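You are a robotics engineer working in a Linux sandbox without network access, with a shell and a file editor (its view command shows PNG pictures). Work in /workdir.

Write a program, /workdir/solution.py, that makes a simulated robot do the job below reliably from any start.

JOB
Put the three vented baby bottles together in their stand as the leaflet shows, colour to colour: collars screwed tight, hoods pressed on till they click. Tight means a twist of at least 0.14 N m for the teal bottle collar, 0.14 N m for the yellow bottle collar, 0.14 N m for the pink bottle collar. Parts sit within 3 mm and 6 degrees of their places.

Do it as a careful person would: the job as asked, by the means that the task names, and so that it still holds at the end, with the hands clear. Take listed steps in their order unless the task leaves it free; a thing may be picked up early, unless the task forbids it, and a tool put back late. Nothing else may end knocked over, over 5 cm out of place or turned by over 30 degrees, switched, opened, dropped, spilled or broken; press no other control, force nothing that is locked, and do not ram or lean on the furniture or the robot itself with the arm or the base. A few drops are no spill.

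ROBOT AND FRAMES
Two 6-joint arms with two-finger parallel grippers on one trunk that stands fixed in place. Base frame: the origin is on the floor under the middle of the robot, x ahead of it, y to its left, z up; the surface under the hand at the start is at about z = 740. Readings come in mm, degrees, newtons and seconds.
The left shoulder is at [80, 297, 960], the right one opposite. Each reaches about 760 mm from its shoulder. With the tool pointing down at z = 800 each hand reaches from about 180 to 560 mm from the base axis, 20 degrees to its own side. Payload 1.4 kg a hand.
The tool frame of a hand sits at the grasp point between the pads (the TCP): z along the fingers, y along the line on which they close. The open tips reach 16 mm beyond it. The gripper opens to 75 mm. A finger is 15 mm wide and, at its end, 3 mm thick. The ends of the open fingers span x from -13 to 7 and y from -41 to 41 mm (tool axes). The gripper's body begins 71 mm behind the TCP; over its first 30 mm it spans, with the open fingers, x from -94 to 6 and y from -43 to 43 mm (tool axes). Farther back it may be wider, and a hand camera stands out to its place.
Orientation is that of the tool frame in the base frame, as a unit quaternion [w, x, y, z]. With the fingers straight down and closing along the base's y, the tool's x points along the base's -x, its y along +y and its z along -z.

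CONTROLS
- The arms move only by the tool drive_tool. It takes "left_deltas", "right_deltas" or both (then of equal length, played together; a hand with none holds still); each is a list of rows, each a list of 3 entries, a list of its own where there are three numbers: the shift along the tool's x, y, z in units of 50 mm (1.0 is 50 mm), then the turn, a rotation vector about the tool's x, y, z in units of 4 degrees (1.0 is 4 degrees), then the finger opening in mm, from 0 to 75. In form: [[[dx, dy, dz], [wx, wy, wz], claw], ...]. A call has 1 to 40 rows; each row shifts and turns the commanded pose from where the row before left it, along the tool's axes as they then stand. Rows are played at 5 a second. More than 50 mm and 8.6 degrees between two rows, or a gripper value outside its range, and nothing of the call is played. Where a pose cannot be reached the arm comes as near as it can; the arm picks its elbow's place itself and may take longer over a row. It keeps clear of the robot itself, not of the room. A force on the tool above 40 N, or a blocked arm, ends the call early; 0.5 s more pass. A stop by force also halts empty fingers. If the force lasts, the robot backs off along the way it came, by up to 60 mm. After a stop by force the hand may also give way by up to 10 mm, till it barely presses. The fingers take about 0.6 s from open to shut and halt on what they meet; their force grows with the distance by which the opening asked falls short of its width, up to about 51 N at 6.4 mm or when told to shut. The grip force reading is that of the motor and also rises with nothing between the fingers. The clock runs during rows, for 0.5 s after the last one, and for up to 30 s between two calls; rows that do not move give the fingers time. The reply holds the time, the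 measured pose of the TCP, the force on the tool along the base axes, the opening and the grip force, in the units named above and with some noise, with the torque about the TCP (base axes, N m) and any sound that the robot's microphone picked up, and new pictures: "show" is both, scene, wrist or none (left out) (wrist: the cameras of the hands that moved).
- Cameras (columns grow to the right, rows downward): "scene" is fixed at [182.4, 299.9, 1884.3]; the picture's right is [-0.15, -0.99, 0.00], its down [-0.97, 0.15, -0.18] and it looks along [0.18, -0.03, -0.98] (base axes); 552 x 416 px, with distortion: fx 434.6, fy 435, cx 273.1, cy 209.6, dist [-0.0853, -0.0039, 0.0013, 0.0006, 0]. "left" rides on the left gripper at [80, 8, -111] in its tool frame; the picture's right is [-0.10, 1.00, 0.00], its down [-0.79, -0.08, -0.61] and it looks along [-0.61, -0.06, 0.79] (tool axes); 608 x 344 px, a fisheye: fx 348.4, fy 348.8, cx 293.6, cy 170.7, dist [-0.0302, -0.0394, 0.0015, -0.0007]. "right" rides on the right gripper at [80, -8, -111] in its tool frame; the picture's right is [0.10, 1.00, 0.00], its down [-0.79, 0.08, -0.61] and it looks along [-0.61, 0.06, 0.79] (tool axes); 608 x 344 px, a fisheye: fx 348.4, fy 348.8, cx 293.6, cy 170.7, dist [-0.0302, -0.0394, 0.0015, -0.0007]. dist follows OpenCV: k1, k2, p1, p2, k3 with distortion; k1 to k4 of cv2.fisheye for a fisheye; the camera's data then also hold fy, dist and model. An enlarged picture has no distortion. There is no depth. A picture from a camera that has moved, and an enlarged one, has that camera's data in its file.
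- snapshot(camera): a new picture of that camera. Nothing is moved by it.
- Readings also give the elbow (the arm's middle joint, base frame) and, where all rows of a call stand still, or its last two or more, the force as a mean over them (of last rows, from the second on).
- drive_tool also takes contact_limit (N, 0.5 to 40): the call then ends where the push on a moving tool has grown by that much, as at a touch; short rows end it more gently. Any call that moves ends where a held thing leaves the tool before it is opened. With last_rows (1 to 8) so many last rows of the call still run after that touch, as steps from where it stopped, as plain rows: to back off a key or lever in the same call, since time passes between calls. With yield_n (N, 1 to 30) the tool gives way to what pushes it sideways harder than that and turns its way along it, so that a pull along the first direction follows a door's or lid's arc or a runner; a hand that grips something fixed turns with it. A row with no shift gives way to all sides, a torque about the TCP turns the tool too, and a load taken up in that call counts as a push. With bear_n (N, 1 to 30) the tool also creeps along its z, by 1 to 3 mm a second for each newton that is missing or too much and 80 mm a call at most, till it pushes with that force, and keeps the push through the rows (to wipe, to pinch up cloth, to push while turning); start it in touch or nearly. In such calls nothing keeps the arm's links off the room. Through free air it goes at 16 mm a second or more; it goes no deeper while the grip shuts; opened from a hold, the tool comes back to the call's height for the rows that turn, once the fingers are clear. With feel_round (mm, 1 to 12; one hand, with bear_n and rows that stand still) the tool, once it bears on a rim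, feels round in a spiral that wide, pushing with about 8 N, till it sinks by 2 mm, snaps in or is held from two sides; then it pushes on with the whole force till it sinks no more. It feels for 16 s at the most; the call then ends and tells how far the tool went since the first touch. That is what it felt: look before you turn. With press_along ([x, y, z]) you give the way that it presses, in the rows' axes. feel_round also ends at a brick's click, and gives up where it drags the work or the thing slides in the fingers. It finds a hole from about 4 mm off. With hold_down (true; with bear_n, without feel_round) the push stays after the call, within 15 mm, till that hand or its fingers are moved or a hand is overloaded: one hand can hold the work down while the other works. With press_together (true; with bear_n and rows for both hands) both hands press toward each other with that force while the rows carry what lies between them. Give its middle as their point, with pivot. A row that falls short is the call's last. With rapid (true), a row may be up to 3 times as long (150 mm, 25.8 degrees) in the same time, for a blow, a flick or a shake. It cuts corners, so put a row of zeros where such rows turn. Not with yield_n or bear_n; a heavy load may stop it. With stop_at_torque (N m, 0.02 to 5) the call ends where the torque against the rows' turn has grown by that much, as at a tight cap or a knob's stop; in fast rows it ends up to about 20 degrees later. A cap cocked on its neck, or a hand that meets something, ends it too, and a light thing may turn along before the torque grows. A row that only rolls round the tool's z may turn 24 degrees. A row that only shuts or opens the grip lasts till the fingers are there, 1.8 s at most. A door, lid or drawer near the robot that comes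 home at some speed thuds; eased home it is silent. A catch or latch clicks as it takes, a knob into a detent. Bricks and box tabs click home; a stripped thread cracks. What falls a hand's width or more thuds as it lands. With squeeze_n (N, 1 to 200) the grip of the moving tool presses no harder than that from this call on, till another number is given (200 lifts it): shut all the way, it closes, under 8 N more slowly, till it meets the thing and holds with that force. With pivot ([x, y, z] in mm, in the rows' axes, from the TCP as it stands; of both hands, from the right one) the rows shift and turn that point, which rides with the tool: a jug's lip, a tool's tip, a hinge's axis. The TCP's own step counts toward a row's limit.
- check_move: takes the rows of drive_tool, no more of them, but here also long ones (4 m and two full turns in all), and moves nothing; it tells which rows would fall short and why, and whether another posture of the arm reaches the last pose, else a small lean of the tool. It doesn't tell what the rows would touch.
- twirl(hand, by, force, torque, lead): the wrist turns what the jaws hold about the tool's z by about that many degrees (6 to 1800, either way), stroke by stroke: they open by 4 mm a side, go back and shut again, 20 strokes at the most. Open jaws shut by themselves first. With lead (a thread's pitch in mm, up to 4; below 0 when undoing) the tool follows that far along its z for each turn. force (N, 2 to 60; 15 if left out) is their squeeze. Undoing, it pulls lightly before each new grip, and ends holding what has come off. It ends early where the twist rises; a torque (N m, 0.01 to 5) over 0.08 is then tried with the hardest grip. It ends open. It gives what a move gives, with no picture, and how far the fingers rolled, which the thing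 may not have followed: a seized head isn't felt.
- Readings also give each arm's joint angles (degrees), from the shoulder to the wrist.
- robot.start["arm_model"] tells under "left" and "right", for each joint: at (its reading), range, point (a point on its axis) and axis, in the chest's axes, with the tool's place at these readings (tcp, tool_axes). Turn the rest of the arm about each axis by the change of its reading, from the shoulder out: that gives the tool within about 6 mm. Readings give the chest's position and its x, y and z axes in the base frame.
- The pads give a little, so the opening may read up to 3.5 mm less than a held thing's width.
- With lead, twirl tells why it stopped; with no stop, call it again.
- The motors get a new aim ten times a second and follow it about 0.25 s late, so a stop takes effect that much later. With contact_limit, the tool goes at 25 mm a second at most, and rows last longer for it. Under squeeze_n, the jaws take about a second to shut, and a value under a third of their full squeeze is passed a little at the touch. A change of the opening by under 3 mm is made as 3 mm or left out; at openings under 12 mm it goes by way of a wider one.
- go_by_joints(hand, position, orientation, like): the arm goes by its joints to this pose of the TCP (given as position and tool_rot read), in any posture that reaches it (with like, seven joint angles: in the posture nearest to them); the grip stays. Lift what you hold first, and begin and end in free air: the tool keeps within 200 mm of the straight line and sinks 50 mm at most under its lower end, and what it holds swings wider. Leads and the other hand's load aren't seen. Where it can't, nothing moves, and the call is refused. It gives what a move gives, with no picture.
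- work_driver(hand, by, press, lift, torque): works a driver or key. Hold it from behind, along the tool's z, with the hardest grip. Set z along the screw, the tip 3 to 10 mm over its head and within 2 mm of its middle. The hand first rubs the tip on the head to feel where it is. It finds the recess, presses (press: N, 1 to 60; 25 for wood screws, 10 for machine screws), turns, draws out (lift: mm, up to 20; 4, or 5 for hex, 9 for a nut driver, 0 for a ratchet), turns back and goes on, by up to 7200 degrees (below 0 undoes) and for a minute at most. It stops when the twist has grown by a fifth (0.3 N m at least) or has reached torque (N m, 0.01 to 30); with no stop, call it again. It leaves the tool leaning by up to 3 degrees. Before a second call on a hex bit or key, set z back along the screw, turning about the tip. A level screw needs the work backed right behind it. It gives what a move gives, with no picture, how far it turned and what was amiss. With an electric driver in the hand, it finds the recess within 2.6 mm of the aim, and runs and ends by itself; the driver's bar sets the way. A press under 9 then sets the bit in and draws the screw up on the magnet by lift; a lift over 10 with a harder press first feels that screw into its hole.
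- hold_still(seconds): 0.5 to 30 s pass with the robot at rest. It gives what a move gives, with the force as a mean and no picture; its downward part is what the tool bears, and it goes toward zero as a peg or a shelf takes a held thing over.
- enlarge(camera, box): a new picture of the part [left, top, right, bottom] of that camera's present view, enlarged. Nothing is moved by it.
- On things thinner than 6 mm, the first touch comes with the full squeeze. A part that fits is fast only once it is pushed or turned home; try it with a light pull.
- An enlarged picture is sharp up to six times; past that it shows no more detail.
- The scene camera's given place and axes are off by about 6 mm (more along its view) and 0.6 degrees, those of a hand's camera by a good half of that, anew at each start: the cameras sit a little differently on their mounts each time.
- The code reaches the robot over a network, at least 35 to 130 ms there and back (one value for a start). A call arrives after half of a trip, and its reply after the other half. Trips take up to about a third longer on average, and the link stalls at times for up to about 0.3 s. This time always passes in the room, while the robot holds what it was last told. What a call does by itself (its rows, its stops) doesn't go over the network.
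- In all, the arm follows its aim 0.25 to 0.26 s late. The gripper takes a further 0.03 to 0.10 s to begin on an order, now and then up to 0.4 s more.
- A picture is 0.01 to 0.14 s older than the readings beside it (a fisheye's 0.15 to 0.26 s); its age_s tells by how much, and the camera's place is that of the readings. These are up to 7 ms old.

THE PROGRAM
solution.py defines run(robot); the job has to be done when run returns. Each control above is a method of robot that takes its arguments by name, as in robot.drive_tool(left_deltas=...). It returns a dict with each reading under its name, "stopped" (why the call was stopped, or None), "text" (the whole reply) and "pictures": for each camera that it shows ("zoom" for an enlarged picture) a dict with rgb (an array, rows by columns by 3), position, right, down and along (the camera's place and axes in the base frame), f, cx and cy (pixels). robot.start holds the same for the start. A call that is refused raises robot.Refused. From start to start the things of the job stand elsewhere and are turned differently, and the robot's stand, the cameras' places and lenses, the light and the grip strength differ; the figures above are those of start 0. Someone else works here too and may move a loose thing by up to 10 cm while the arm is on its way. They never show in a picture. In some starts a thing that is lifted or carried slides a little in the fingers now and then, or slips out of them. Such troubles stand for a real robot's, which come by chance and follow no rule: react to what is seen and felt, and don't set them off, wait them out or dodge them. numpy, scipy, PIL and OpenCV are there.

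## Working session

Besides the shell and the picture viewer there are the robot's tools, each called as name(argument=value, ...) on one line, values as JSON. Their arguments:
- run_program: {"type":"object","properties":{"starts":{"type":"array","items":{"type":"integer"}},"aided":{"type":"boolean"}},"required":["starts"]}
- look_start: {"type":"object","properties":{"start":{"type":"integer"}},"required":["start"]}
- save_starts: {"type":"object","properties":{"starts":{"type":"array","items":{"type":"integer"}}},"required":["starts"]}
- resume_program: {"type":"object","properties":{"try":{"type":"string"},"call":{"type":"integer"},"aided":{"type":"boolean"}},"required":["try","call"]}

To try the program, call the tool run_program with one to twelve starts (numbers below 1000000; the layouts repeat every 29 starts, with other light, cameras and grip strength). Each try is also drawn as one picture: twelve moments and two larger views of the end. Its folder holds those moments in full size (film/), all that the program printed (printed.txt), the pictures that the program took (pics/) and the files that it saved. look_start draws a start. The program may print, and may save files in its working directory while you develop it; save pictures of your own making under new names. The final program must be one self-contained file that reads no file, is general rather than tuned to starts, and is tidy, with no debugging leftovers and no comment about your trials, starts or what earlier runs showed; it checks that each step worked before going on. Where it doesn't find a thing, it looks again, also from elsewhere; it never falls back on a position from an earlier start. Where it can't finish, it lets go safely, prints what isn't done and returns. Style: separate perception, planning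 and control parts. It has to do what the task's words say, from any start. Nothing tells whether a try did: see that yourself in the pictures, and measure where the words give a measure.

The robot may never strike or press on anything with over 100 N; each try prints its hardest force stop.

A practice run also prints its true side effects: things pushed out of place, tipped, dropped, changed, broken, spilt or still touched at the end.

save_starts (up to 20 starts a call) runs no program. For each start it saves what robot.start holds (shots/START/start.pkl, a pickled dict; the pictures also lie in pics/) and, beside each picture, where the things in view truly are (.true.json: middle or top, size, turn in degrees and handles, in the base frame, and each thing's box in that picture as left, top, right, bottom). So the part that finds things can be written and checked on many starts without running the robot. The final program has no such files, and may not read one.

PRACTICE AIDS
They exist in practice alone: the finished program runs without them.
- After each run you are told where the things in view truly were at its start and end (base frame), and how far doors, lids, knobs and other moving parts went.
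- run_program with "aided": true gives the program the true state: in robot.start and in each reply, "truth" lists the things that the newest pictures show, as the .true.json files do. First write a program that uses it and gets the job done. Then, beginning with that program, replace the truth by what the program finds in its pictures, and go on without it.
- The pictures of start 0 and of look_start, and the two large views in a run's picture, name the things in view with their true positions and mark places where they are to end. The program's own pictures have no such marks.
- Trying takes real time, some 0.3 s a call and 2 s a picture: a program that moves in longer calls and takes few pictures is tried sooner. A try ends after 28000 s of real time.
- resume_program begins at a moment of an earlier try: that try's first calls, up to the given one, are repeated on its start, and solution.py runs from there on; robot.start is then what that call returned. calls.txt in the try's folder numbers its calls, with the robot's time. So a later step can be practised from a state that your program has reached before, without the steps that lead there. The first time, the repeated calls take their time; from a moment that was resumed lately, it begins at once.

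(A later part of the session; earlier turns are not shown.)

run_program(starts=[0,12], aided=true)

```text
start 0: the program ran to its end; ended at 439 s after 239 calls; force stops 0; side effects: none; picture: runs/028_start0/film.png
truly, at the start (base frame, mm): bottle stand middle [444.0, 245.0, 756.0], turned 85.0 degrees; teal vented bottle middle [423.0, 639.0, 794.0], turned 60.0 degrees; vent tube middle [626.0, 656.0, 783.0], turned 173.0 degrees; latex teat middle [300.0, 27.0, 760.0], turned 37.0 degrees; yellow vented bottle middle [299.0, 465.0, 794.0], turned 74.0 degrees; vent tube middle [582.0, 455.0, 783.0], turned 102.0 degrees; latex teat middle [329.0, 170.0, 760.0], turned -167.0 degrees; pink vented bottle middle [424.0, 497.0, 794.0], turned -78.0 degrees; vent tube middle [335.0, 330.0, 783.0], turned -121.0 degrees; latex teat middle [255.0, 128.0, 760.0], turned 61.0 degrees; teal bottle collar middle [252.0, -136.0, 750.0], turned -161.0 degrees; teal teat hood middle [594.0, 290.0, 762.0], turned -146.0 degrees; yellow bottle collar middle [385.0, 6.0, 750.0], turned -10.0 degrees; yellow teat hood middle [650.0, 23.0, 762.0], turned 76.0 degrees; pink bottle collar middle [436.0, -94.0, 750.0], turned -128.0 degrees; pink teat hood middle [570.0, 56.0, 762.0], turned -10.0 degrees
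truly, at the end (base frame, mm): bottle stand middle [444.0, 245.0, 756.0], turned 85.0 degrees; teal vented bottle middle [438.0, 165.0, 802.0], turned -54.0 degrees; vent tube middle [530.0, -55.0, 752.0], turned 72.0 degrees; latex teat middle [300.0, 27.0, 760.0], turned 37.0 degrees; yellow vented bottle middle [444.0, 245.0, 802.0], turned -22.0 degrees; vent tube middle [437.0, 246.0, 830.0], turned 80.0 degrees; latex teat middle [329.0, 170.0, 760.0], turned -167.0 degrees; pink vented bottle middle [450.0, 324.0, 802.0], turned -102.0 degrees; vent tube middle [450.0, 324.0, 827.0], turned -121.0 degrees; latex teat middle [255.0, 128.0, 760.0], turned 61.0 degrees; teal bottle collar middle [252.0, -136.0, 750.0], turned -161.0 degrees; teal teat hood middle [594.0, 290.0, 762.0], turned -146.0 degrees; yellow bottle collar middle [385.0, 6.0, 750.0], turned -10.0 degrees; yellow teat hood middle [650.0, 23.0, 762.0], turned 76.0 degrees; pink bottle collar middle [436.0, -94.0, 750.0], turned -128.0 degrees; pink teat hood middle [570.0, 56.0, 762.0], turned -10.0 degrees
Trying again: the yellow bottle is not to be seen under the hand.
Trying again: the yellow bottle is not to be seen under the hand.
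Trying again: the teal bottle is not to be seen under the hand.
Trying again: the teal bottle is not to be seen under the hand.
Trying again: the teal bottle is not to be seen under the hand.
Trying again: the teal bottle is not to be seen under the hand.
Trying again: the teal bottle is not to be seen under the hand.
Trying again: the teal bottle is not to be seen under the hand.
Trying again: the teal bottle is not to be seen under the hand.
Trying again: the teal bottle is not to be seen under the hand.
Trying again: the teal bottle is not to be seen under the hand.
Trying again: the teal bottle is not to be seen under the hand.
Trying again: the teal bottle is not to be seen under the hand.
Trying again: the teal bottle is not to be seen under the hand.
Not done: teal vent, teal teat, yellow teat, pink teat, teal collar, yellow collar, pink collar, teal hood, yellow hood, pink hood.

start 12: the program ran to its end; ended at 507 s after 268 calls; force stops 0; side effects: none; picture: runs/028_start12/film.png
truly, at the start (base frame, mm): bottle stand middle [360.0, 34.0, 756.0], turned -177.0 degrees; teal vented bottle middle [344.0, 199.0, 794.0], turned -146.0 degrees; vent tube middle [347.0, 519.0, 783.0], turned 118.0 degrees; latex teat middle [351.0, -292.0, 760.0], turned -161.0 degrees; yellow vented bottle middle [394.0, 435.0, 794.0], turned -116.0 degrees; vent tube middle [529.0, 510.0, 783.0], turned -34.0 degrees; latex teat middle [515.0, -285.0, 760.0], turned 100.0 degrees; pink vented bottle middle [558.0, 250.0, 794.0], turned 53.0 degrees; vent tube middle [362.0, 296.0, 783.0], turned -21.0 degrees; latex teat middle [367.0, -158.0, 760.0], turned 140.0 degrees; teal bottle collar middle [576.0, 123.0, 750.0], turned -27.0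 degrees; teal teat hood middle [547.0, -17.0, 762.0], turned -110.0 degrees; yellow bottle collar middle [464.0, 197.0, 750.0], turned 102.0 degrees; yellow teat hood middle [479.0, -133.0, 762.0], turned 89.0 degrees; pink bottle collar middle [385.0, -75.0, 750.0], turned -97.0 degrees; pink teat hood middle [231.0, -192.0, 762.0], turned -9.0 degrees
truly, at the end (base frame, mm): bottle stand middle [360.0, 34.0, 756.0], turned -177.0 degrees; teal vented bottle middle [440.0, 39.0, 802.0], turned -159.0 degrees; vent tube middle [440.0, 39.0, 827.0], turned 46.0 degrees; latex teat middle [351.0, -292.0, 760.0], turned -161.0 degrees; yellow vented bottle middle [361.0, 33.0, 802.0], turned -134.0 degrees; vent tube middle [430.0, -194.0, 784.0], turned -148.0 degrees; latex teat middle [515.0, -285.0, 760.0], turned 100.0 degrees; pink vented bottle middle [282.0, 30.0, 802.0], turned -1.0 degrees; vent tube middle [360.0, 34.0, 827.0], turned -64.0 degrees; latex teat middle [367.0, -158.0, 760.0], turned 140.0 degrees; teal bottle collar middle [576.0, 123.0, 750.0], turned -27.0 degrees; teal teat hood middle [547.0, -17.0, 762.0], turned -110.0 degrees; yellow bottle collar middle [464.0, 197.0, 750.0], turned 102.0 degrees; yellow teat hood middle [479.0, -133.0, 762.0], turned 89.0 degrees; pink bottle collar middle [385.0, -75.0, 750.0], turned -97.0 degrees; pink teat hood middle [231.0, -192.0, 762.0], turned -9.0 degrees
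Trying again: the pink bottle is not to be seen under the hand.
Trying again: stopped in row 11 (left hand): the held thing left the tool; the commanded pose is now the measured one.
Trying again: the pink bottle is not to be seen under the hand.
Trying again: the pink bottle is not to be seen under the hand.
Trying again: the pink bottle is not to be seen under the hand.
Trying again: the pink bottle is not to be seen under the hand.
Trying again: the pink bottle is not to be seen under the hand.
Trying again: the pink bottle is not to be seen under the hand.
Trying again: the pink bottle is not to be seen under the hand.
Trying again: the pink bottle is not to be seen under the hand.
Trying again: the pink bottle is not to be seen under the hand.
Trying again: the pink bottle is not to be seen under the hand.
Trying again: the pink bottle is not to be seen under the hand.
Trying again: the pink bottle is not to be seen under the hand.
Not done: pink vent, teal teat, yellow teat, pink teat, teal collar, yellow collar, pink collar, teal hood, yellow hood, pink hood.
```

```bash
cd /workdir && wc -l src/*.py && cat dev.sh mk.sh exp/options.py && ls runs | tail -20
```

```text
   188 src/a_geometry.py
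   362 src/b_vision.py
   269 src/c_finding.py
   162 src/d_atlas.py
   154 src/e_eyes.py
   270 src/f_planning.py
   154 src/g_control.py
   424 src/h_job.py
  1983 total
#!/bin/bash
cd /workdir && ./mk.sh src/[a-z]_*.py exp/trace.py
#!/bin/bash
cat "$@" > /workdir/solution.py && python3 -m py_compile /workdir/solution.py && echo built $(wc -l < /workdir/solution.py)
STOP_AT="teat"
023_start0
023_start10
024_start11
024_start14
024_start17
024_start2
024_start3
024_start5
024_start6
024_start8
025_start0
025_start6
026_start0
026_start6
027_start0
027_start12
027_start3
027_start6
028_start0
028_start12
```

```bash
cd /workdir && cat src/a_geometry.py src/b_vision.py
```

```text
import collections
import copy
import functools
import itertools

import cv2
import numpy as np
from scipy.linalg import block_diag
from scipy.spatial.transform import Rotation

# ======================================================================================
# Geometry: rotations and the arms' kinematics. Lengths are in mm, angles in radians.
# ======================================================================================

TABLE = 740.0
UP = np.array([0.0, 0.0, 1.0])
DEG = np.pi / 180
SIDES = {"left": -1, "right": 1}
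POINTING_DOWN = np.diag([-1.0, 1.0, -1.0])
UPPER_ARM = 264.0
FOREARM = np.array([245.0, 0.0, 60.0])
WRIST_LINK = 74.0
WRIST_TO_TCP = np.array([44.0, 0.0, 166.3])
PINCH = np.array([1.5, 0.0, 11.0])
WIDEST = 75.0
JOINT_LOW = np.array([-110, -70, 27, -83, -80, -112]) * DEG
JOINT_HIGH = np.array([110, 110, 165, 84, 80, 112]) * DEG


def rot(axis, angle):
    """Rotation matrices about one of the three axes, for an angle or an array of angles."""
    i, j = (axis + 1) % 3, (axis + 2) % 3
    matrix = np.zeros(np.shape(angle) + (3, 3))
    matrix[..., axis, axis] = 1
    matrix[..., i, i] = matrix[..., j, j] = np.cos(angle)
    matrix[..., j, i] = np.sin(angle)
    matrix[..., i, j] = -matrix[..., j, i]
    return matrix


rot_x, rot_y, rot_z = (functools.partial(rot, axis) for axis in range(3))


def turn(vector):
    """The rotation matrix of a rotation vector."""
    return cv2.Rodrigues(np.array(vector, float))[0]


def turn_of(matrix):
    """The rotation vector of a rotation matrix."""
    return Rotation.from_matrix(matrix).as_rotvec()


def unit(v):
    return v / (np.linalg.norm(v, axis=-1, keepdims=True) + 1e-12)


def swing(a, b):
    """The shortest rotation that takes direction a to direction b."""
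    return turn(unit(np.cross(a, b) + [1e-9, 0, 0]) * angle_between(a, b))


def angle_between(a, b):
    return np.arctan2(np.linalg.norm(np.cross(a, b)), np.dot(a, b))


def heading(azimuth):
    return rot_z(azimuth)[..., 0]


def flat_distance(a, b):
    return float(np.hypot(a[0] - b[0], a[1] - b[1]))


def tool_axes(azimuth, lean):
    """The tool with its jaws closing level and its fingers leaning from plumb toward the azimuth."""
    return rot_z(azimuth) @ rot_y(-lean) @ POINTING_DOWN


def arm_base(side):
    return np.array([60.0, -300.0 * SIDES[side], 960.0])


def skeleton(side, q):
    """Shoulder, elbow, pitch joint, wrist point, TCP and tool axes of the ideal arm."""
    q = np.moveaxis(q, -1, 0)
    plane = rot_z(q[0])
    shoulder = arm_base(side) + plane[..., 0] * 20
    elbow = shoulder + (plane @ rot_y(q[1]))[..., 2] * UPPER_ARM
    pitch_joint = elbow + plane @ rot_y(q[1] + q[2] - np.pi / 2) @ FOREARM
    link = plane @ rot_y(q[1] + q[2] + q[3] - np.pi)
    wrist = pitch_joint - link[..., 2] * WRIST_LINK
    axes = link @ rot_x(-q[4]) @ rot_z(-q[5]) @ POINTING_DOWN
    return shoulder, elbow, pitch_joint, wrist, wrist + axes @ WRIST_TO_TCP, axes


def forward(side, q):
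    return skeleton(side, q)[4:]


def inverse(side, tcp, axes):
    """Joint angles of the ideal arm with its elbow up; not a number beyond its reach."""
    wrist = tcp - axes @ WRIST_TO_TCP - arm_base(side)
    azimuth = np.arctan2(wrist[..., 1], wrist[..., 0])
    hand = rot_z(-azimuth) @ axes @ POINTING_DOWN
    pitch, sway = np.arctan2(hand[..., 0, 2], hand[..., 2, 2]), np.arcsin(np.clip(hand[..., 1, 2], -1, 1))
    rolled = rot_x(sway) @ rot_y(-pitch) @ hand
    out = np.hypot(wrist[..., 0], wrist[..., 1]) + np.sin(pitch) * WRIST_LINK - 20
    up = wrist[..., 2] + np.cos(pitch) * WRIST_LINK
    cosine = (UPPER_ARM ** 2 + out ** 2 + up ** 2 - FOREARM @ FOREARM) / (2 * UPPER_ARM * np.hypot(out, up))
    shoulder = np.arctan2(out, up) - np.arccos(np.where(np.abs(cosine) < 1, cosine, np.nan))
    forearm = np.arctan2(np.cos(shoulder) * UPPER_ARM - up, out - np.sin(shoulder) * UPPER_ARM)
    elbow = forearm + np.arctan2(FOREARM[2], FOREARM[0]) + np.pi / 2 - shoulder
    return np.stack([azimuth, shoulder, elbow, pitch + np.pi - shoulder - elbow, sway,
                     -np.arctan2(rolled[..., 1, 0], rolled[..., 0, 0])], -1)


def freedom(q):
    """How far the joint nearest to one of its limits is from it; negative where there are no such angles."""
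    return np.nan_to_num(np.minimum(q - JOINT_LOW, JOINT_HIGH - q).min(-1), nan=-1)


def jacobian(side, q, point=None):
    """How a point riding with the tool (rows 0-2) and the tool's turn (rows 3-5) follow the joints."""
    shoulder, elbow, pitch_joint, wrist, tcp, axes = skeleton(side, q)
    across = rot_z(q[0])[:, 1]
    sway_axis = -(rot_z(q[0]) @ rot_y(q[1] + q[2] + q[3] - np.pi))[:, 0]
    joint_axes = np.array([UP, across, across, across, sway_axis, axes[:, 2]])
    pivots = np.array([arm_base(side), shoulder, elbow, pitch_joint, wrist, wrist])
    return np.vstack([np.cross(joint_axes, (tcp if point is None else point) - pivots).T, joint_axes.T])


def weight_torques(side, q):
    """Roughly the torque (N m) with which the arm's own weight loads each joint."""
    shoulder, elbow, pitch_joint, wrist, _, axes = skeleton(side, q)
    masses = np.array([1.5, 1.0, 0.45, 1.1])
    centres = np.stack([(shoulder + elbow) / 2, (elbow + pitch_joint) / 2, wrist, wrist + 70 * axes[..., 2]], -2)
    plane, torques = rot_z(q[..., 0]), np.zeros(q.shape)
    for k, pivot in enumerate((shoulder, elbow, pitch_joint)):
        torques[..., k + 1] = ((centres[..., k:, :] - pivot[..., None, :]) @ plane)[..., 0] @ masses[k:]
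    torques[..., 4] = -70 * masses[3] * np.sin(q[..., 4]) * np.cos(q[..., 1:4].sum(-1) - np.pi)
    return torques * 9.81e-3


class ArmModel:
    """Where an arm and its camera truly are for given motor readings.

    The errors: 6 joint offsets, 4 flexes under weight, 6 plays, the base's shift (3) and tilt (2),
    and the camera mount's shift (3) and turn (3).
    """

    OFFSET, FLEX, PLAY = slice(0, 6), slice(6, 10), slice(10, 16)
    SHIFT, TILT, MOUNT = slice(16, 19), slice(19, 21), slice(21, 27)
    EXPECTED = np.r_[np.zeros(6), np.array([0, 0, 0.25, 1.4]) * DEG,
                     np.array([0.11, 0.08, 0.02, 0.04, 0.18, 0.07]) * DEG, 0, 0, 0, 0, -0.8 * DEG, np.zeros(6)]
    SPREAD = np.r_[np.array([1.5, 1.5, 1.5, 3, 3, 3, 0.06, 0.1, 0.4, 0.8]) * DEG, np.full(6, 0.06 * DEG),
                   12, 12, 5, 0.7 * DEG, 0.7 * DEG, 4, 3, 4, np.full(3, 0.4 * DEG)]

    def __init__(self, side, errors=None):
        self.side = side
        self.errors = self.EXPECTED.copy() if errors is None else errors
        s = SIDES[side]
        u, _, v = np.linalg.svd(np.array([[0.098 * s, 0.995, 0], [-0.787, 0.078 * s, -0.612],
                                          [-0.609, 0.06 * s, 0.791]]).T)
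        self.nominal_mount = np.array([80.5, -8.0 * s, -111.0]), u @ v

    def bend(self, q, slack):
        e = self.errors
        return e[self.OFFSET] + np.r_[0, e[self.FLEX], 0] * weight_torques(self.side, q) - e[self.PLAY] * slack

    def mount(self):
        e = self.errors[self.MOUNT]
        return self.nominal_mount[0] + e[:3], turn(e[3:]) @ self.nominal_mount[1]

    def tool(self, q, slack=0):
        tcp, axes = forward(self.side, q + self.bend(q, slack))
        base, tilt = arm_base(self.side), turn(np.r_[self.errors[self.TILT], 0])
        return base + self.errors[self.SHIFT] + (tcp - base) @ tilt.T, tilt @ axes

    def camera(self, q, slack=0):
        (tcp, axes), (place, view) = self.tool(q, slack), self.mount()
        return tcp + axes @ place, axes @ view

    def joints(self, tcp, axes, slack=0):
        """The readings at which the tool truly has this pose."""
        base, tilt = arm_base(self.side), turn(np.r_[self.errors[self.TILT], 0])
        q = inverse(self.side, base + (tcp - base - self.errors[self.SHIFT]) @ tilt, tilt.T @ axes)
        return q - self.bend(q - self.errors[self.OFFSET], slack)

# ======================================================================================
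# Perception, part 1: pictures, the shapes of the parts, and fitting the one to the other.
# ======================================================================================

class View:
    """A picture and the pose of the camera that took it."""

    def __init__(self, picture):
        self.rgb = picture["rgb"]
        self.size = np.array(self.rgb.shape[1::-1])
        self.focal = np.array([picture["f"], picture.get("fy", picture["f"])])
        self.centre = np.array([picture["cx"], picture["cy"]])
        self.lens, self.distortion = picture.get("model"), picture.get("dist")
        self.eye = np.array(picture["position"], float)
        u, _, v = np.linalg.svd(np.array([picture["right"], picture["down"], picture["along"]]).T)
        self.axes = u @ v
        self.lab = cv2.cvtColor(self.rgb.astype(np.float32) / 255, cv2.COLOR_RGB2Lab)
        self.hidden = np.zeros(self.rgb.shape[:2], np.float32)
        self._slopes = self._palette = None

    def project(self, points):
        return self.project_own((np.asarray(points, float) - self.eye) @ self.axes)

    def project_own(self, points):
        """Pixels of points given in the camera's own axes."""
        xy = points[..., :2] / np.maximum(points[..., 2:], 1e-3)
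        r2, k = (xy ** 2).sum(-1, keepdims=True), self.distortion
        if self.lens == "fisheye":
            r = np.sqrt(r2) + 1e-9
            t = np.minimum(np.arctan(r), 1.25)
            xy = xy / r * t * (1 + t ** 2 * (k[0] + t ** 2 * (k[1] + t ** 2 * (k[2] + t ** 2 * k[3]))))
        elif self.lens == "radial":
            r2, x, y = np.minimum(r2, 1.5), xy[..., :1], xy[..., 1:]
            xy = xy * (1 + r2 * (k[0] + r2 * (k[1] + r2 * k[4]))) + np.concatenate(
                [2 * k[2] * x * y + k[3] * (r2 + 2 * x * x), k[2] * (r2 + 2 * y * y) + 2 * k[3] * x * y], -1)
        return xy * self.focal + self.centre

    def shift(self, step):
        self.eye, self.axes = self.eye + step[:3], turn(step[3:]) @ self.axes

    def shows(self, pixels, margin=0):
        return ((pixels >= margin) & (pixels <= self.size - 1 - margin)).all(-1)

    def clear(self, pixels, margin=0):
        """Whether these pixels are in the picture and not covered by the robot."""
        return self.shows(pixels, margin) & (sample(self.hidden, pixels) < 0.1)

    def pixel_size(self, point):
        return np.linalg.norm(point - self.eye) / self.focal[0]

    def pull(self, points, normals):
        """How far each point's pixel moves along its normal for 1 mm along the three axes."""
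        moved = self.project(points[:, None] + 0.01 * np.eye(3)) - self.project(points)[:, None]
        return np.einsum("nij,nj->ni", moved, normals) / 0.01

    def leverage(self, edges):
        """How far each edge's pixel moves across the edge for a shift and a turn of the camera."""
        pull = self.pull(edges.points, edges.across)
        return -np.hstack([pull, np.cross(edges.points - self.eye, pull)])

    def slopes(self):
        if self._slopes is None:
            smooth = cv2.GaussianBlur(self.lab, (0, 0), 1.2)
            self._slopes = cv2.Sobel(smooth, cv2.CV_32F, 1, 0) / 8, cv2.Sobel(smooth, cv2.CV_32F, 0, 1) / 8
        return self._slopes

    def palette(self):
        self._palette = self._palette or Palette(self)
        return self._palette

    def hide(self, corners, margin):
        """Marks the convex body with these corners as covering the picture."""
        between = np.linspace(0, 1, 5)[:, None, None, None]
        points = (corners[:, None] * between + corners[None] * (1 - between)).reshape(-1, 3)
        points = points[(points - self.eye) @ self.axes[:, 2] > 10]
        if len(points):
            hull = cv2.convexHull(np.clip(self.project(points), -3000, 3000).astype(np.int32))
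            cv2.fillConvexPoly(self.hidden, hull, 1.0)
            cv2.polylines(self.hidden, [hull], True, 1.0, 2 * margin + 1)


def sample(image, pixels):
    """The image's values at pixels of any array shape."""
    flat = np.asarray(pixels, np.float32).reshape(-1, 2)
    padded = np.zeros((len(flat) // 1024 + 1, 1024, 2), np.float32)
    padded.reshape(-1, 2)[:len(flat)] = flat
    values = cv2.remap(image, padded, None, cv2.INTER_LINEAR, borderMode=cv2.BORDER_REPLICATE)
    return values.reshape((-1,) + image.shape[2:])[:len(flat)].reshape(pixels.shape[:-1] + image.shape[2:])


INNER, SMOOTH, CREASE = -1, 0, 1


class Shape:
    """A solid of revolution. Its profile runs (radius, height, kind of corner) out, up and in again."""

    def __init__(self, profile):
        profile = np.array(profile, float)
        self.corners, self.kinds = profile[:, :2], profile[:, 2]
        self.radius, self.height = self.corners.max(0)
        self.sides = np.roll(self.corners, -1, 0) - self.corners
        self.normals = unit(self.sides[:, ::-1] * [1, -1])
        section = np.zeros((int(self.height * 4) + 12, int(self.radius * 4) + 12), np.uint8)
        cv2.fillPoly(section, [np.round((self.corners * 4 + [0, 4]) * 16).astype(np.int32)], 1, shift=4)
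        self.section = cv2.erode(section, np.ones((3, 3), np.uint8), borderType=cv2.BORDER_REPLICATE) > 0

    def contains(self, points):
        column = (np.hypot(points[..., 0], points[..., 1]) * 4 + 0.5).astype(int)
        row = (points[..., 2] * 4 + 4.5).astype(int)
        return self.section[np.clip(row, 0, len(self.section) - 1), np.minimum(column, self.section.shape[1] - 1)]

    def edges(self, eye, spacing):
        """Points, tangents and normals of the edges that face the eye, and which of them are outline."""
        away, bearing = np.hypot(eye[0], eye[1]) + 1e-9, np.arctan2(eye[1], eye[0])
        rows = []
        for i, (r, h) in enumerate(self.corners):
            if self.kinds[i] == INNER:
                continue
            count = max(8, int(2 * np.pi * r / spacing))
            angles = (np.arange(count) + 0.5) * 2 * np.pi / count
            below, above = (n[0] * (away * np.cos(angles) - r) + n[1] * (eye[2] - h) > 0
                            for n in (self.normals[i - 1], self.normals[i]))
            keep = (below ^ above) | (below & above & (self.kinds[i] == CREASE))
            normal = unit(self.normals[i - 1] + self.normals[i])
            rows += [(r, h, a, *normal, 0, 1, 0, outline) for a, outline in zip(angles[keep], (below ^ above)[keep])]
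            normal, side = self.normals[i], self.sides[i]
            if self.kinds[(i + 1) % len(self.kinds)] != INNER and normal[0] > 0.05:
                cosine = (normal[0] * r - normal[1] * (eye[2] - h)) / (normal[0] * away)
                count = int(np.linalg.norm(side) / spacing + 0.7) if abs(cosine) < 1 else 0
                rows += [(*(self.corners[i] + side * (k + 0.5) / count), sign * np.arccos(cosine), *normal,
                          side[0], 0, side[1], 1) for k in range(count) for sign in (-1, 1)]
        r, h, angle, normal_out, normal_up, along_out, along_round, along_up, outline = np.array(rows).T[..., None]
        out = np.hstack([np.cos(angle + bearing), np.sin(angle + bearing), 0 * angle])
        tangents = unit(along_out * out + along_round * np.cross(UP, out) + along_up * UP)
        return r * out + h * UP, tangents, normal_out * out + normal_up * UP, outline[:, 0] > 0


SHAPES = {
    "well": Shape([(0, 0, INNER), (31, 0, INNER), (31, 7, CREASE), (31, 31.2, CREASE), (30.2, 32, SMOOTH),
                   (28.2, 32, SMOOTH), (26.8, 30, CREASE), (26.8, 8, CREASE), (0, 8, INNER)]),
    "bottle": Shape([(0, 0, INNER), (23.1, 0, SMOOTH), (26, 2.8, SMOOTH), (26.05, 74, CREASE), (26.1, 79.5, CREASE),
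                     (23.8, 87.1, SMOOTH), (19.4, 92.1, SMOOTH), (19.8, 96.2, SMOOTH), (20, 105, SMOOTH),
                     (19.4, 108, CREASE), (17, 108, CREASE), (17, 92, INNER), (24, 80, INNER), (24, 3, INNER),
                     (0, 3, INNER)]),
    "vent": Shape([(0, 0, INNER), (3.9, 0, SMOOTH), (4, 67, CREASE), (14.6, 67, SMOOTH), (16.4, 69, SMOOTH),
                   (16.4, 72, CREASE), (19, 72, SMOOTH), (19, 74, CREASE), (13, 74, SMOOTH), (13, 76.5, CREASE),
                   (12, 77.5, SMOOTH), (7, 77.5, SMOOTH), (7, 85.9, CREASE), (6, 87, SMOOTH), (0, 87, INNER)]),
    "teat": Shape([(0, 0, INNER), (19.1, 0, SMOOTH), (19.1, 2, CREASE), (15.2, 2, CREASE), (15.4, 12, SMOOTH),
                   (13.7, 19.1, SMOOTH), (8, 25.2, SMOOTH), (5, 29.9, SMOOTH), (5.7, 35.7, SMOOTH),
                   (4.6, 38.4, SMOOTH), (3.5, 39.8, SMOOTH), (0, 40, INNER)]),
    "collar": Shape([(21, 0, INNER), (24.6, 0, SMOOTH), (24.6, 13.8, CREASE), (22.6, 13.8, SMOOTH),
                     (22.6, 18.8, CREASE), (21.3, 20, SMOOTH), (16, 20.1, CREASE), (16, 17, INNER), (21, 17, INNER)]),
    "capped": Shape([(0, 0, INNER), (23.1, 0, SMOOTH), (26, 2.8, SMOOTH), (26.05, 74, CREASE), (26.1, 79.5, CREASE),
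                     (23.8, 87.1, SMOOTH), (19.4, 92.1, SMOOTH), (19.8, 96, SMOOTH), (24.6, 96, CREASE),
                     (24.6, 109.8, CREASE), (22.6, 109.8, SMOOTH), (22.6, 114.8, CREASE), (21.3, 116, SMOOTH),
                     (15.3, 116, CREASE), (15.4, 122, SMOOTH), (13.7, 129.1, SMOOTH), (8, 135.2, SMOOTH),
                     (5, 139.9, SMOOTH), (5.7, 145.7, SMOOTH), (3.5, 149.8, SMOOTH), (0, 150, INNER)]),
    "hood": Shape([(0, 0, INNER), (25.2, 0, SMOOTH), (25.1, 21.7, SMOOTH), (23.5, 32, SMOOTH), (18.5, 40.3, SMOOTH),
                   (11.1, 44.4, SMOOTH), (0, 45, INNER)]),
}


class Body:
    """A part with its place: the middle of its foot and the direction of its axis.

    A well also has a stack: the parts that are in it, placed relative to its foot.
    """

    def __init__(self, kind, colour, foot, axis=UP, stack=()):
        self.kind, self.colour, self.shape, self.stack = kind, colour, SHAPES[kind], stack
        self.foot, self.axis = np.array(foot, float), np.array(axis, float)

    def __repr__(self):
        return f"{self.colour} {self.kind}" if self.colour else self.kind

    def at(self, height):
        return self.foot + self.axis * height

    def middle(self):
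        return self.at(self.shape.height / 2)

    def axes(self):
        return swing(UP, self.axis)

    def moved(self, foot, axis=None):
        return Body(self.kind, self.colour, foot, self.axis if axis is None else axis, self.stack)

    def carried(self, origin, axes):
        """This body, given in a frame, in the coordinates in which that frame is given."""
        return self.moved(origin + axes @ self.foot, axes @ self.axis)

    def within(self, origin, axes):
        return self.moved((self.foot - origin) @ axes, self.axis @ axes)

    def contents(self):
        return [part.moved(self.foot + part.foot) for part in self.stack]

    def points(self, spacing):
        """Points all over the surface."""
        outer = self.shape.corners[self.shape.kinds != INNER]
        profile = np.vstack([np.linspace(a, b, int(np.linalg.norm(b - a) / spacing) + 1, endpoint=False)
                             for a, b in zip(outer, outer[1:])] + [outer[-1:]])
        out = heading(np.linspace(0, 2 * np.pi, int(2 * np.pi * self.shape.radius / spacing), endpoint=False))
        return self.foot + (profile[:, :1, None] * out + profile[:, 1:, None] * UP).reshape(-1, 3) @ self.axes().T

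    def screens(self, points, eye):
        """Which of the points this body hides from the eye."""
        rays, to_middle = unit(eye - points), self.middle() - points
        bound = np.hypot(self.shape.radius, self.shape.height / 2)
        nearest = (to_middle * rays).sum(1)
        crossing = ((to_middle ** 2).sum(1) - nearest ** 2 < bound ** 2) & (nearest > -bound)
        if crossing.any():
            steps, axes = nearest[crossing, None] + np.arange(-bound, bound), self.axes()
            trail = ((points[crossing] - self.foot) @ axes)[:, None] + steps[..., None] * (rays[crossing] @ axes)[:, None]
            crossing[crossing] = (self.shape.contains(trail) & (steps > 0.5)).any(1)
        return crossing


class Edges:
    """Points on edges in space, with their pixels and their directions in a view."""

    def __init__(self, view, points, tangents, outward, outline):
        self.points, self.outline = points, outline
        self.pixels = view.project(points)
        self.along = unit(view.project(points + 0.1 * tangents) - self.pixels)
        across = self.along[:, ::-1] * [1, -1]
        flipped = ((view.project(points + 0.1 * outward) - self.pixels) * across).sum(1) < 0
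        self.across = np.where(flipped[:, None], -across, across)

    @staticmethod
    def of(view, body, others=(), spacing=4.0, unscreened=False):
        """The edges of a body that a view can show, some pixels apart."""
        axes = body.axes()
        points, tangents, outward, outline = body.shape.edges((view.eye - body.foot) @ axes,
                                                              spacing * view.pixel_size(body.middle()))
        points, tangents, outward = body.foot + points @ axes.T, tangents @ axes.T, outward @ axes.T
        seen = unscreened | view.clear(view.project(points), 3) & ((points - view.eye) @ view.axes[:, 2] > 20)
        for screen in (body, *body.contents(), *others):
            seen[seen] = ~screen.screens(points[seen] + 0.3 * outward[seen], view.eye)
        return Edges(view, points[seen], tangents[seen], outward[seen], outline[seen])

    def __len__(self):
        return len(self.points)

    def only(self, chosen):
        part = copy.copy(self)
        vars(part).update({name: values[chosen] for name, values in vars(self).items()})
        return part

    @staticmethod
    def joined(parts):
        whole = copy.copy(parts[0])
        vars(whole).update({name: np.concatenate([vars(part)[name] for part in parts]) for name in vars(whole)})
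        return whole

    def match(self, view, reach):
        """For each point, how far off the picture's edge lies (pixels) and how plain that edge is (0 to 1)."""
        steps = np.arange(-reach - 1.5, reach + 1.51, 0.5)
        lines = self.pixels[:, None] + steps[:, None] * self.across[:, None]
        colours = sum(sample(view.lab, lines + k * self.along[:, None]) for k in (-1, 0, 1)) / 3
        slope, steps = np.linalg.norm(colours[:, 4:] - colours[:, :-4], axis=2), steps[2:-2]
        peaks = (slope[:, 1:-1] >= slope[:, :-2]) & (slope[:, 1:-1] > slope[:, 2:])
        merit = peaks * np.sqrt(slope[:, 1:-1]) * np.exp(-0.5 * (steps[1:-1] / reach) ** 2)
        best, each = merit.argmax(1) + 1, np.arange(len(self))
        before, peak, after = slope[each, best - 1], slope[each, best], slope[each, best + 1]
        offsets = steps[best] + 0.25 * (before - after) / np.minimum(before - 2 * peak + after, -1e-6)
        return np.clip(offsets, -reach, reach), np.clip((peak - 2.5) / 8, 0, 1) * (merit.max(1) > 0)

    def evidence(self, view, pixels):
        """The mean strength (0 to 1) of the picture's edges across these edges, were they at these pixels."""
        slope_x, slope_y = (sample(s, pixels) for s in view.slopes())
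        across = np.linalg.norm(slope_x * self.across[:, :1] + slope_y * self.across[:, 1:], axis=-1)
        along = np.linalg.norm(slope_x * self.along[:, :1] + slope_y * self.along[:, 1:], axis=-1)
        weights = np.where(self.outline, 1.0, 0.5)
        return (np.clip(across - along, 0, 4) * view.clear(pixels)) @ weights / (4 * weights.sum())


def robust_step(design, offsets, weights, scale, prior, prior_pull):
    """One outlier-proof least-squares step; returns it and the information that the data gave."""
    step = np.zeros(design.shape[1])
    for _ in range(4):
        trusted = weights / (1 + ((offsets - design @ step) / scale) ** 2)
        information = design.T @ (design * trusted[:, None])
        step = np.linalg.solve(information + prior, design.T @ (trusted * offsets) + prior @ prior_pull)
    return step, information


class Fit:
    """A body fitted to a view. quality is the share of its outline that the picture bears out."""

    def __init__(self, view, guess, others=(), spread=(3, 3, 3), sway=0.0, reaches=(5, 3, 2, 1.5)):
        self.body, self.quality, self.count, self.shown = guess.moved(guess.foot), 0.0, 0, 0.0
        prior = np.diag(1 / np.r_[spread, max(sway, 1e-5), max(sway, 1e-5), max(sway, 1e-5)] ** 2)
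        total = np.zeros(6)
        for reach in reaches:
            edges = Edges.of(view, self.body, others)
            if edges.outline.sum() < 8:
                return
            offsets, weights = edges.match(view, reach)
            pull, middle = view.pull(edges.points, edges.across), self.body.middle()
            design = np.hstack([pull, np.cross(edges.points - middle, pull)])
            step, self.information = robust_step(design, offsets, weights * np.where(edges.outline, 1, 0.4),
                                                 reach / 3, prior, -total)
            total += step
            axis = turn(step[3:]) @ self.body.axis
            self.body = guess.moved(middle + step[:3] - axis * guess.shape.height / 2, axis)
        agrees = (np.abs(offsets - design @ step) < 0.8) * np.minimum(2 * weights, 1)
        self.count, self.quality = int(edges.outline.sum()), float(agrees[edges.outline].mean())
        self.shown = self.count / Edges.of(view, self.body, unscreened=True).outline.sum()

    def scatter(self, view):
        """The covariance of the fitted middle: what the edges leave open plus what the shape may be off."""
        ray = self.body.middle() - view.eye
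        return (np.linalg.inv(self.information[:3, :3] + 1e-3 * np.eye(3)) / self.quality ** 2
                + np.outer(ray, ray) * 0.008 ** 2 + np.eye(3) * (0.15 + 0.3 * view.pixel_size(view.eye + ray)) ** 2)


def mosaic(tiles):
    """One picture put together from enlarged pictures of the same camera."""
    f = min(tile["f"] for tile in tiles)
    corners = np.array([(np.array(corner) - [tile["cx"], tile["cy"]]) * f / tile["f"] for tile in tiles
                        for corner in ((0, 0), tile["rgb"].shape[1::-1])])
    centre, size = -corners.min(0), np.ptp(corners, axis=0).astype(int)
    rgb = np.zeros((size[1], size[0], 3), np.uint8)
    for tile in tiles:
        scale = f / tile["f"]
        warp = np.c_[np.eye(2) * scale, centre - np.array([tile["cx"], tile["cy"]]) * scale]
        cv2.warpAffine(tile["rgb"], warp, tuple(size), rgb, cv2.INTER_LINEAR, cv2.BORDER_TRANSPARENT)
    return dict(tiles[0], rgb=rgb, f=f, cx=centre[0], cy=centre[1])


FINGER_OUTLINE = np.array([(7, 23.8, -50.9), (6.8, 16.6, -32.7), (6.9, 10.1, -17.7), (6.6, 7.5, -10.4),
                           (6.7, 2.9, 15.3), (7, 1.8, 15.9), (6, 0, 16.1), (-4.3, 0, 15.9), (-17.6, 0, 1),
                           (-37.4, 1.4, -20.7)])
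FINGER_PIECES = [np.array(corners, float) for corners in (
    [(7, 0, 16), (7, 2.8, 16), (-4.3, 0, 16), (7, 7.5, -10), (-27, 0, -10), (7, 0, -10)],
    [(7, 7.5, -10), (-27, 0, -10), (7, 0, -10), (7, 27, -56), (7, 0, -56), (-66, 0, -50)],
    [(8, 28, -54), (8, -50, -62), (-92, -50, -62), (-92, 28, -54), (8, 28, -90), (8, -50, -90)])]


def hide_fingers(view, tcp, axes, gap):
    for side in (-1, 1):
        for piece in FINGER_PIECES:
            view.hide(tcp + ((piece + [0, gap / 2, 0]) * [1, side, 1]) @ axes.T, 3)


def fit_mount(view, gap):
    """Moves a view that is posed in its tool's frame until the open fingers fit; returns the information gained."""
    sides = [(a + (b - a) * t, b - a) for a, b in zip(FINGER_OUTLINE, FINGER_OUTLINE[1:])
             for t in np.arange(0.8, np.linalg.norm(b - a), 1.6) / np.linalg.norm(b - a)]
    points, tangents = np.array(sides).transpose(1, 0, 2) + [[[0, gap / 2, 0]], [[0, 0, 0]]]
    points, tangents = np.vstack([points, points * [1, -1, 1]]), unit(np.vstack([tangents, tangents * [1, -1, 1]]))
    prior, total = np.diag(1 / ArmModel.SPREAD[ArmModel.MOUNT] ** 2), np.zeros(6)
    for reach in (20, 14, 10, 6, 4, 2, 2):
        edges = Edges(view, points, tangents, tangents, np.ones(len(points), bool))
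        offsets, weights = edges.match(view, reach)
        step, information = robust_step(view.leverage(edges), offsets, weights * view.shows(edges.pixels, 3),
                                        reach / 3, prior, -total)
        view.shift(step)
        total += step
    return information
```

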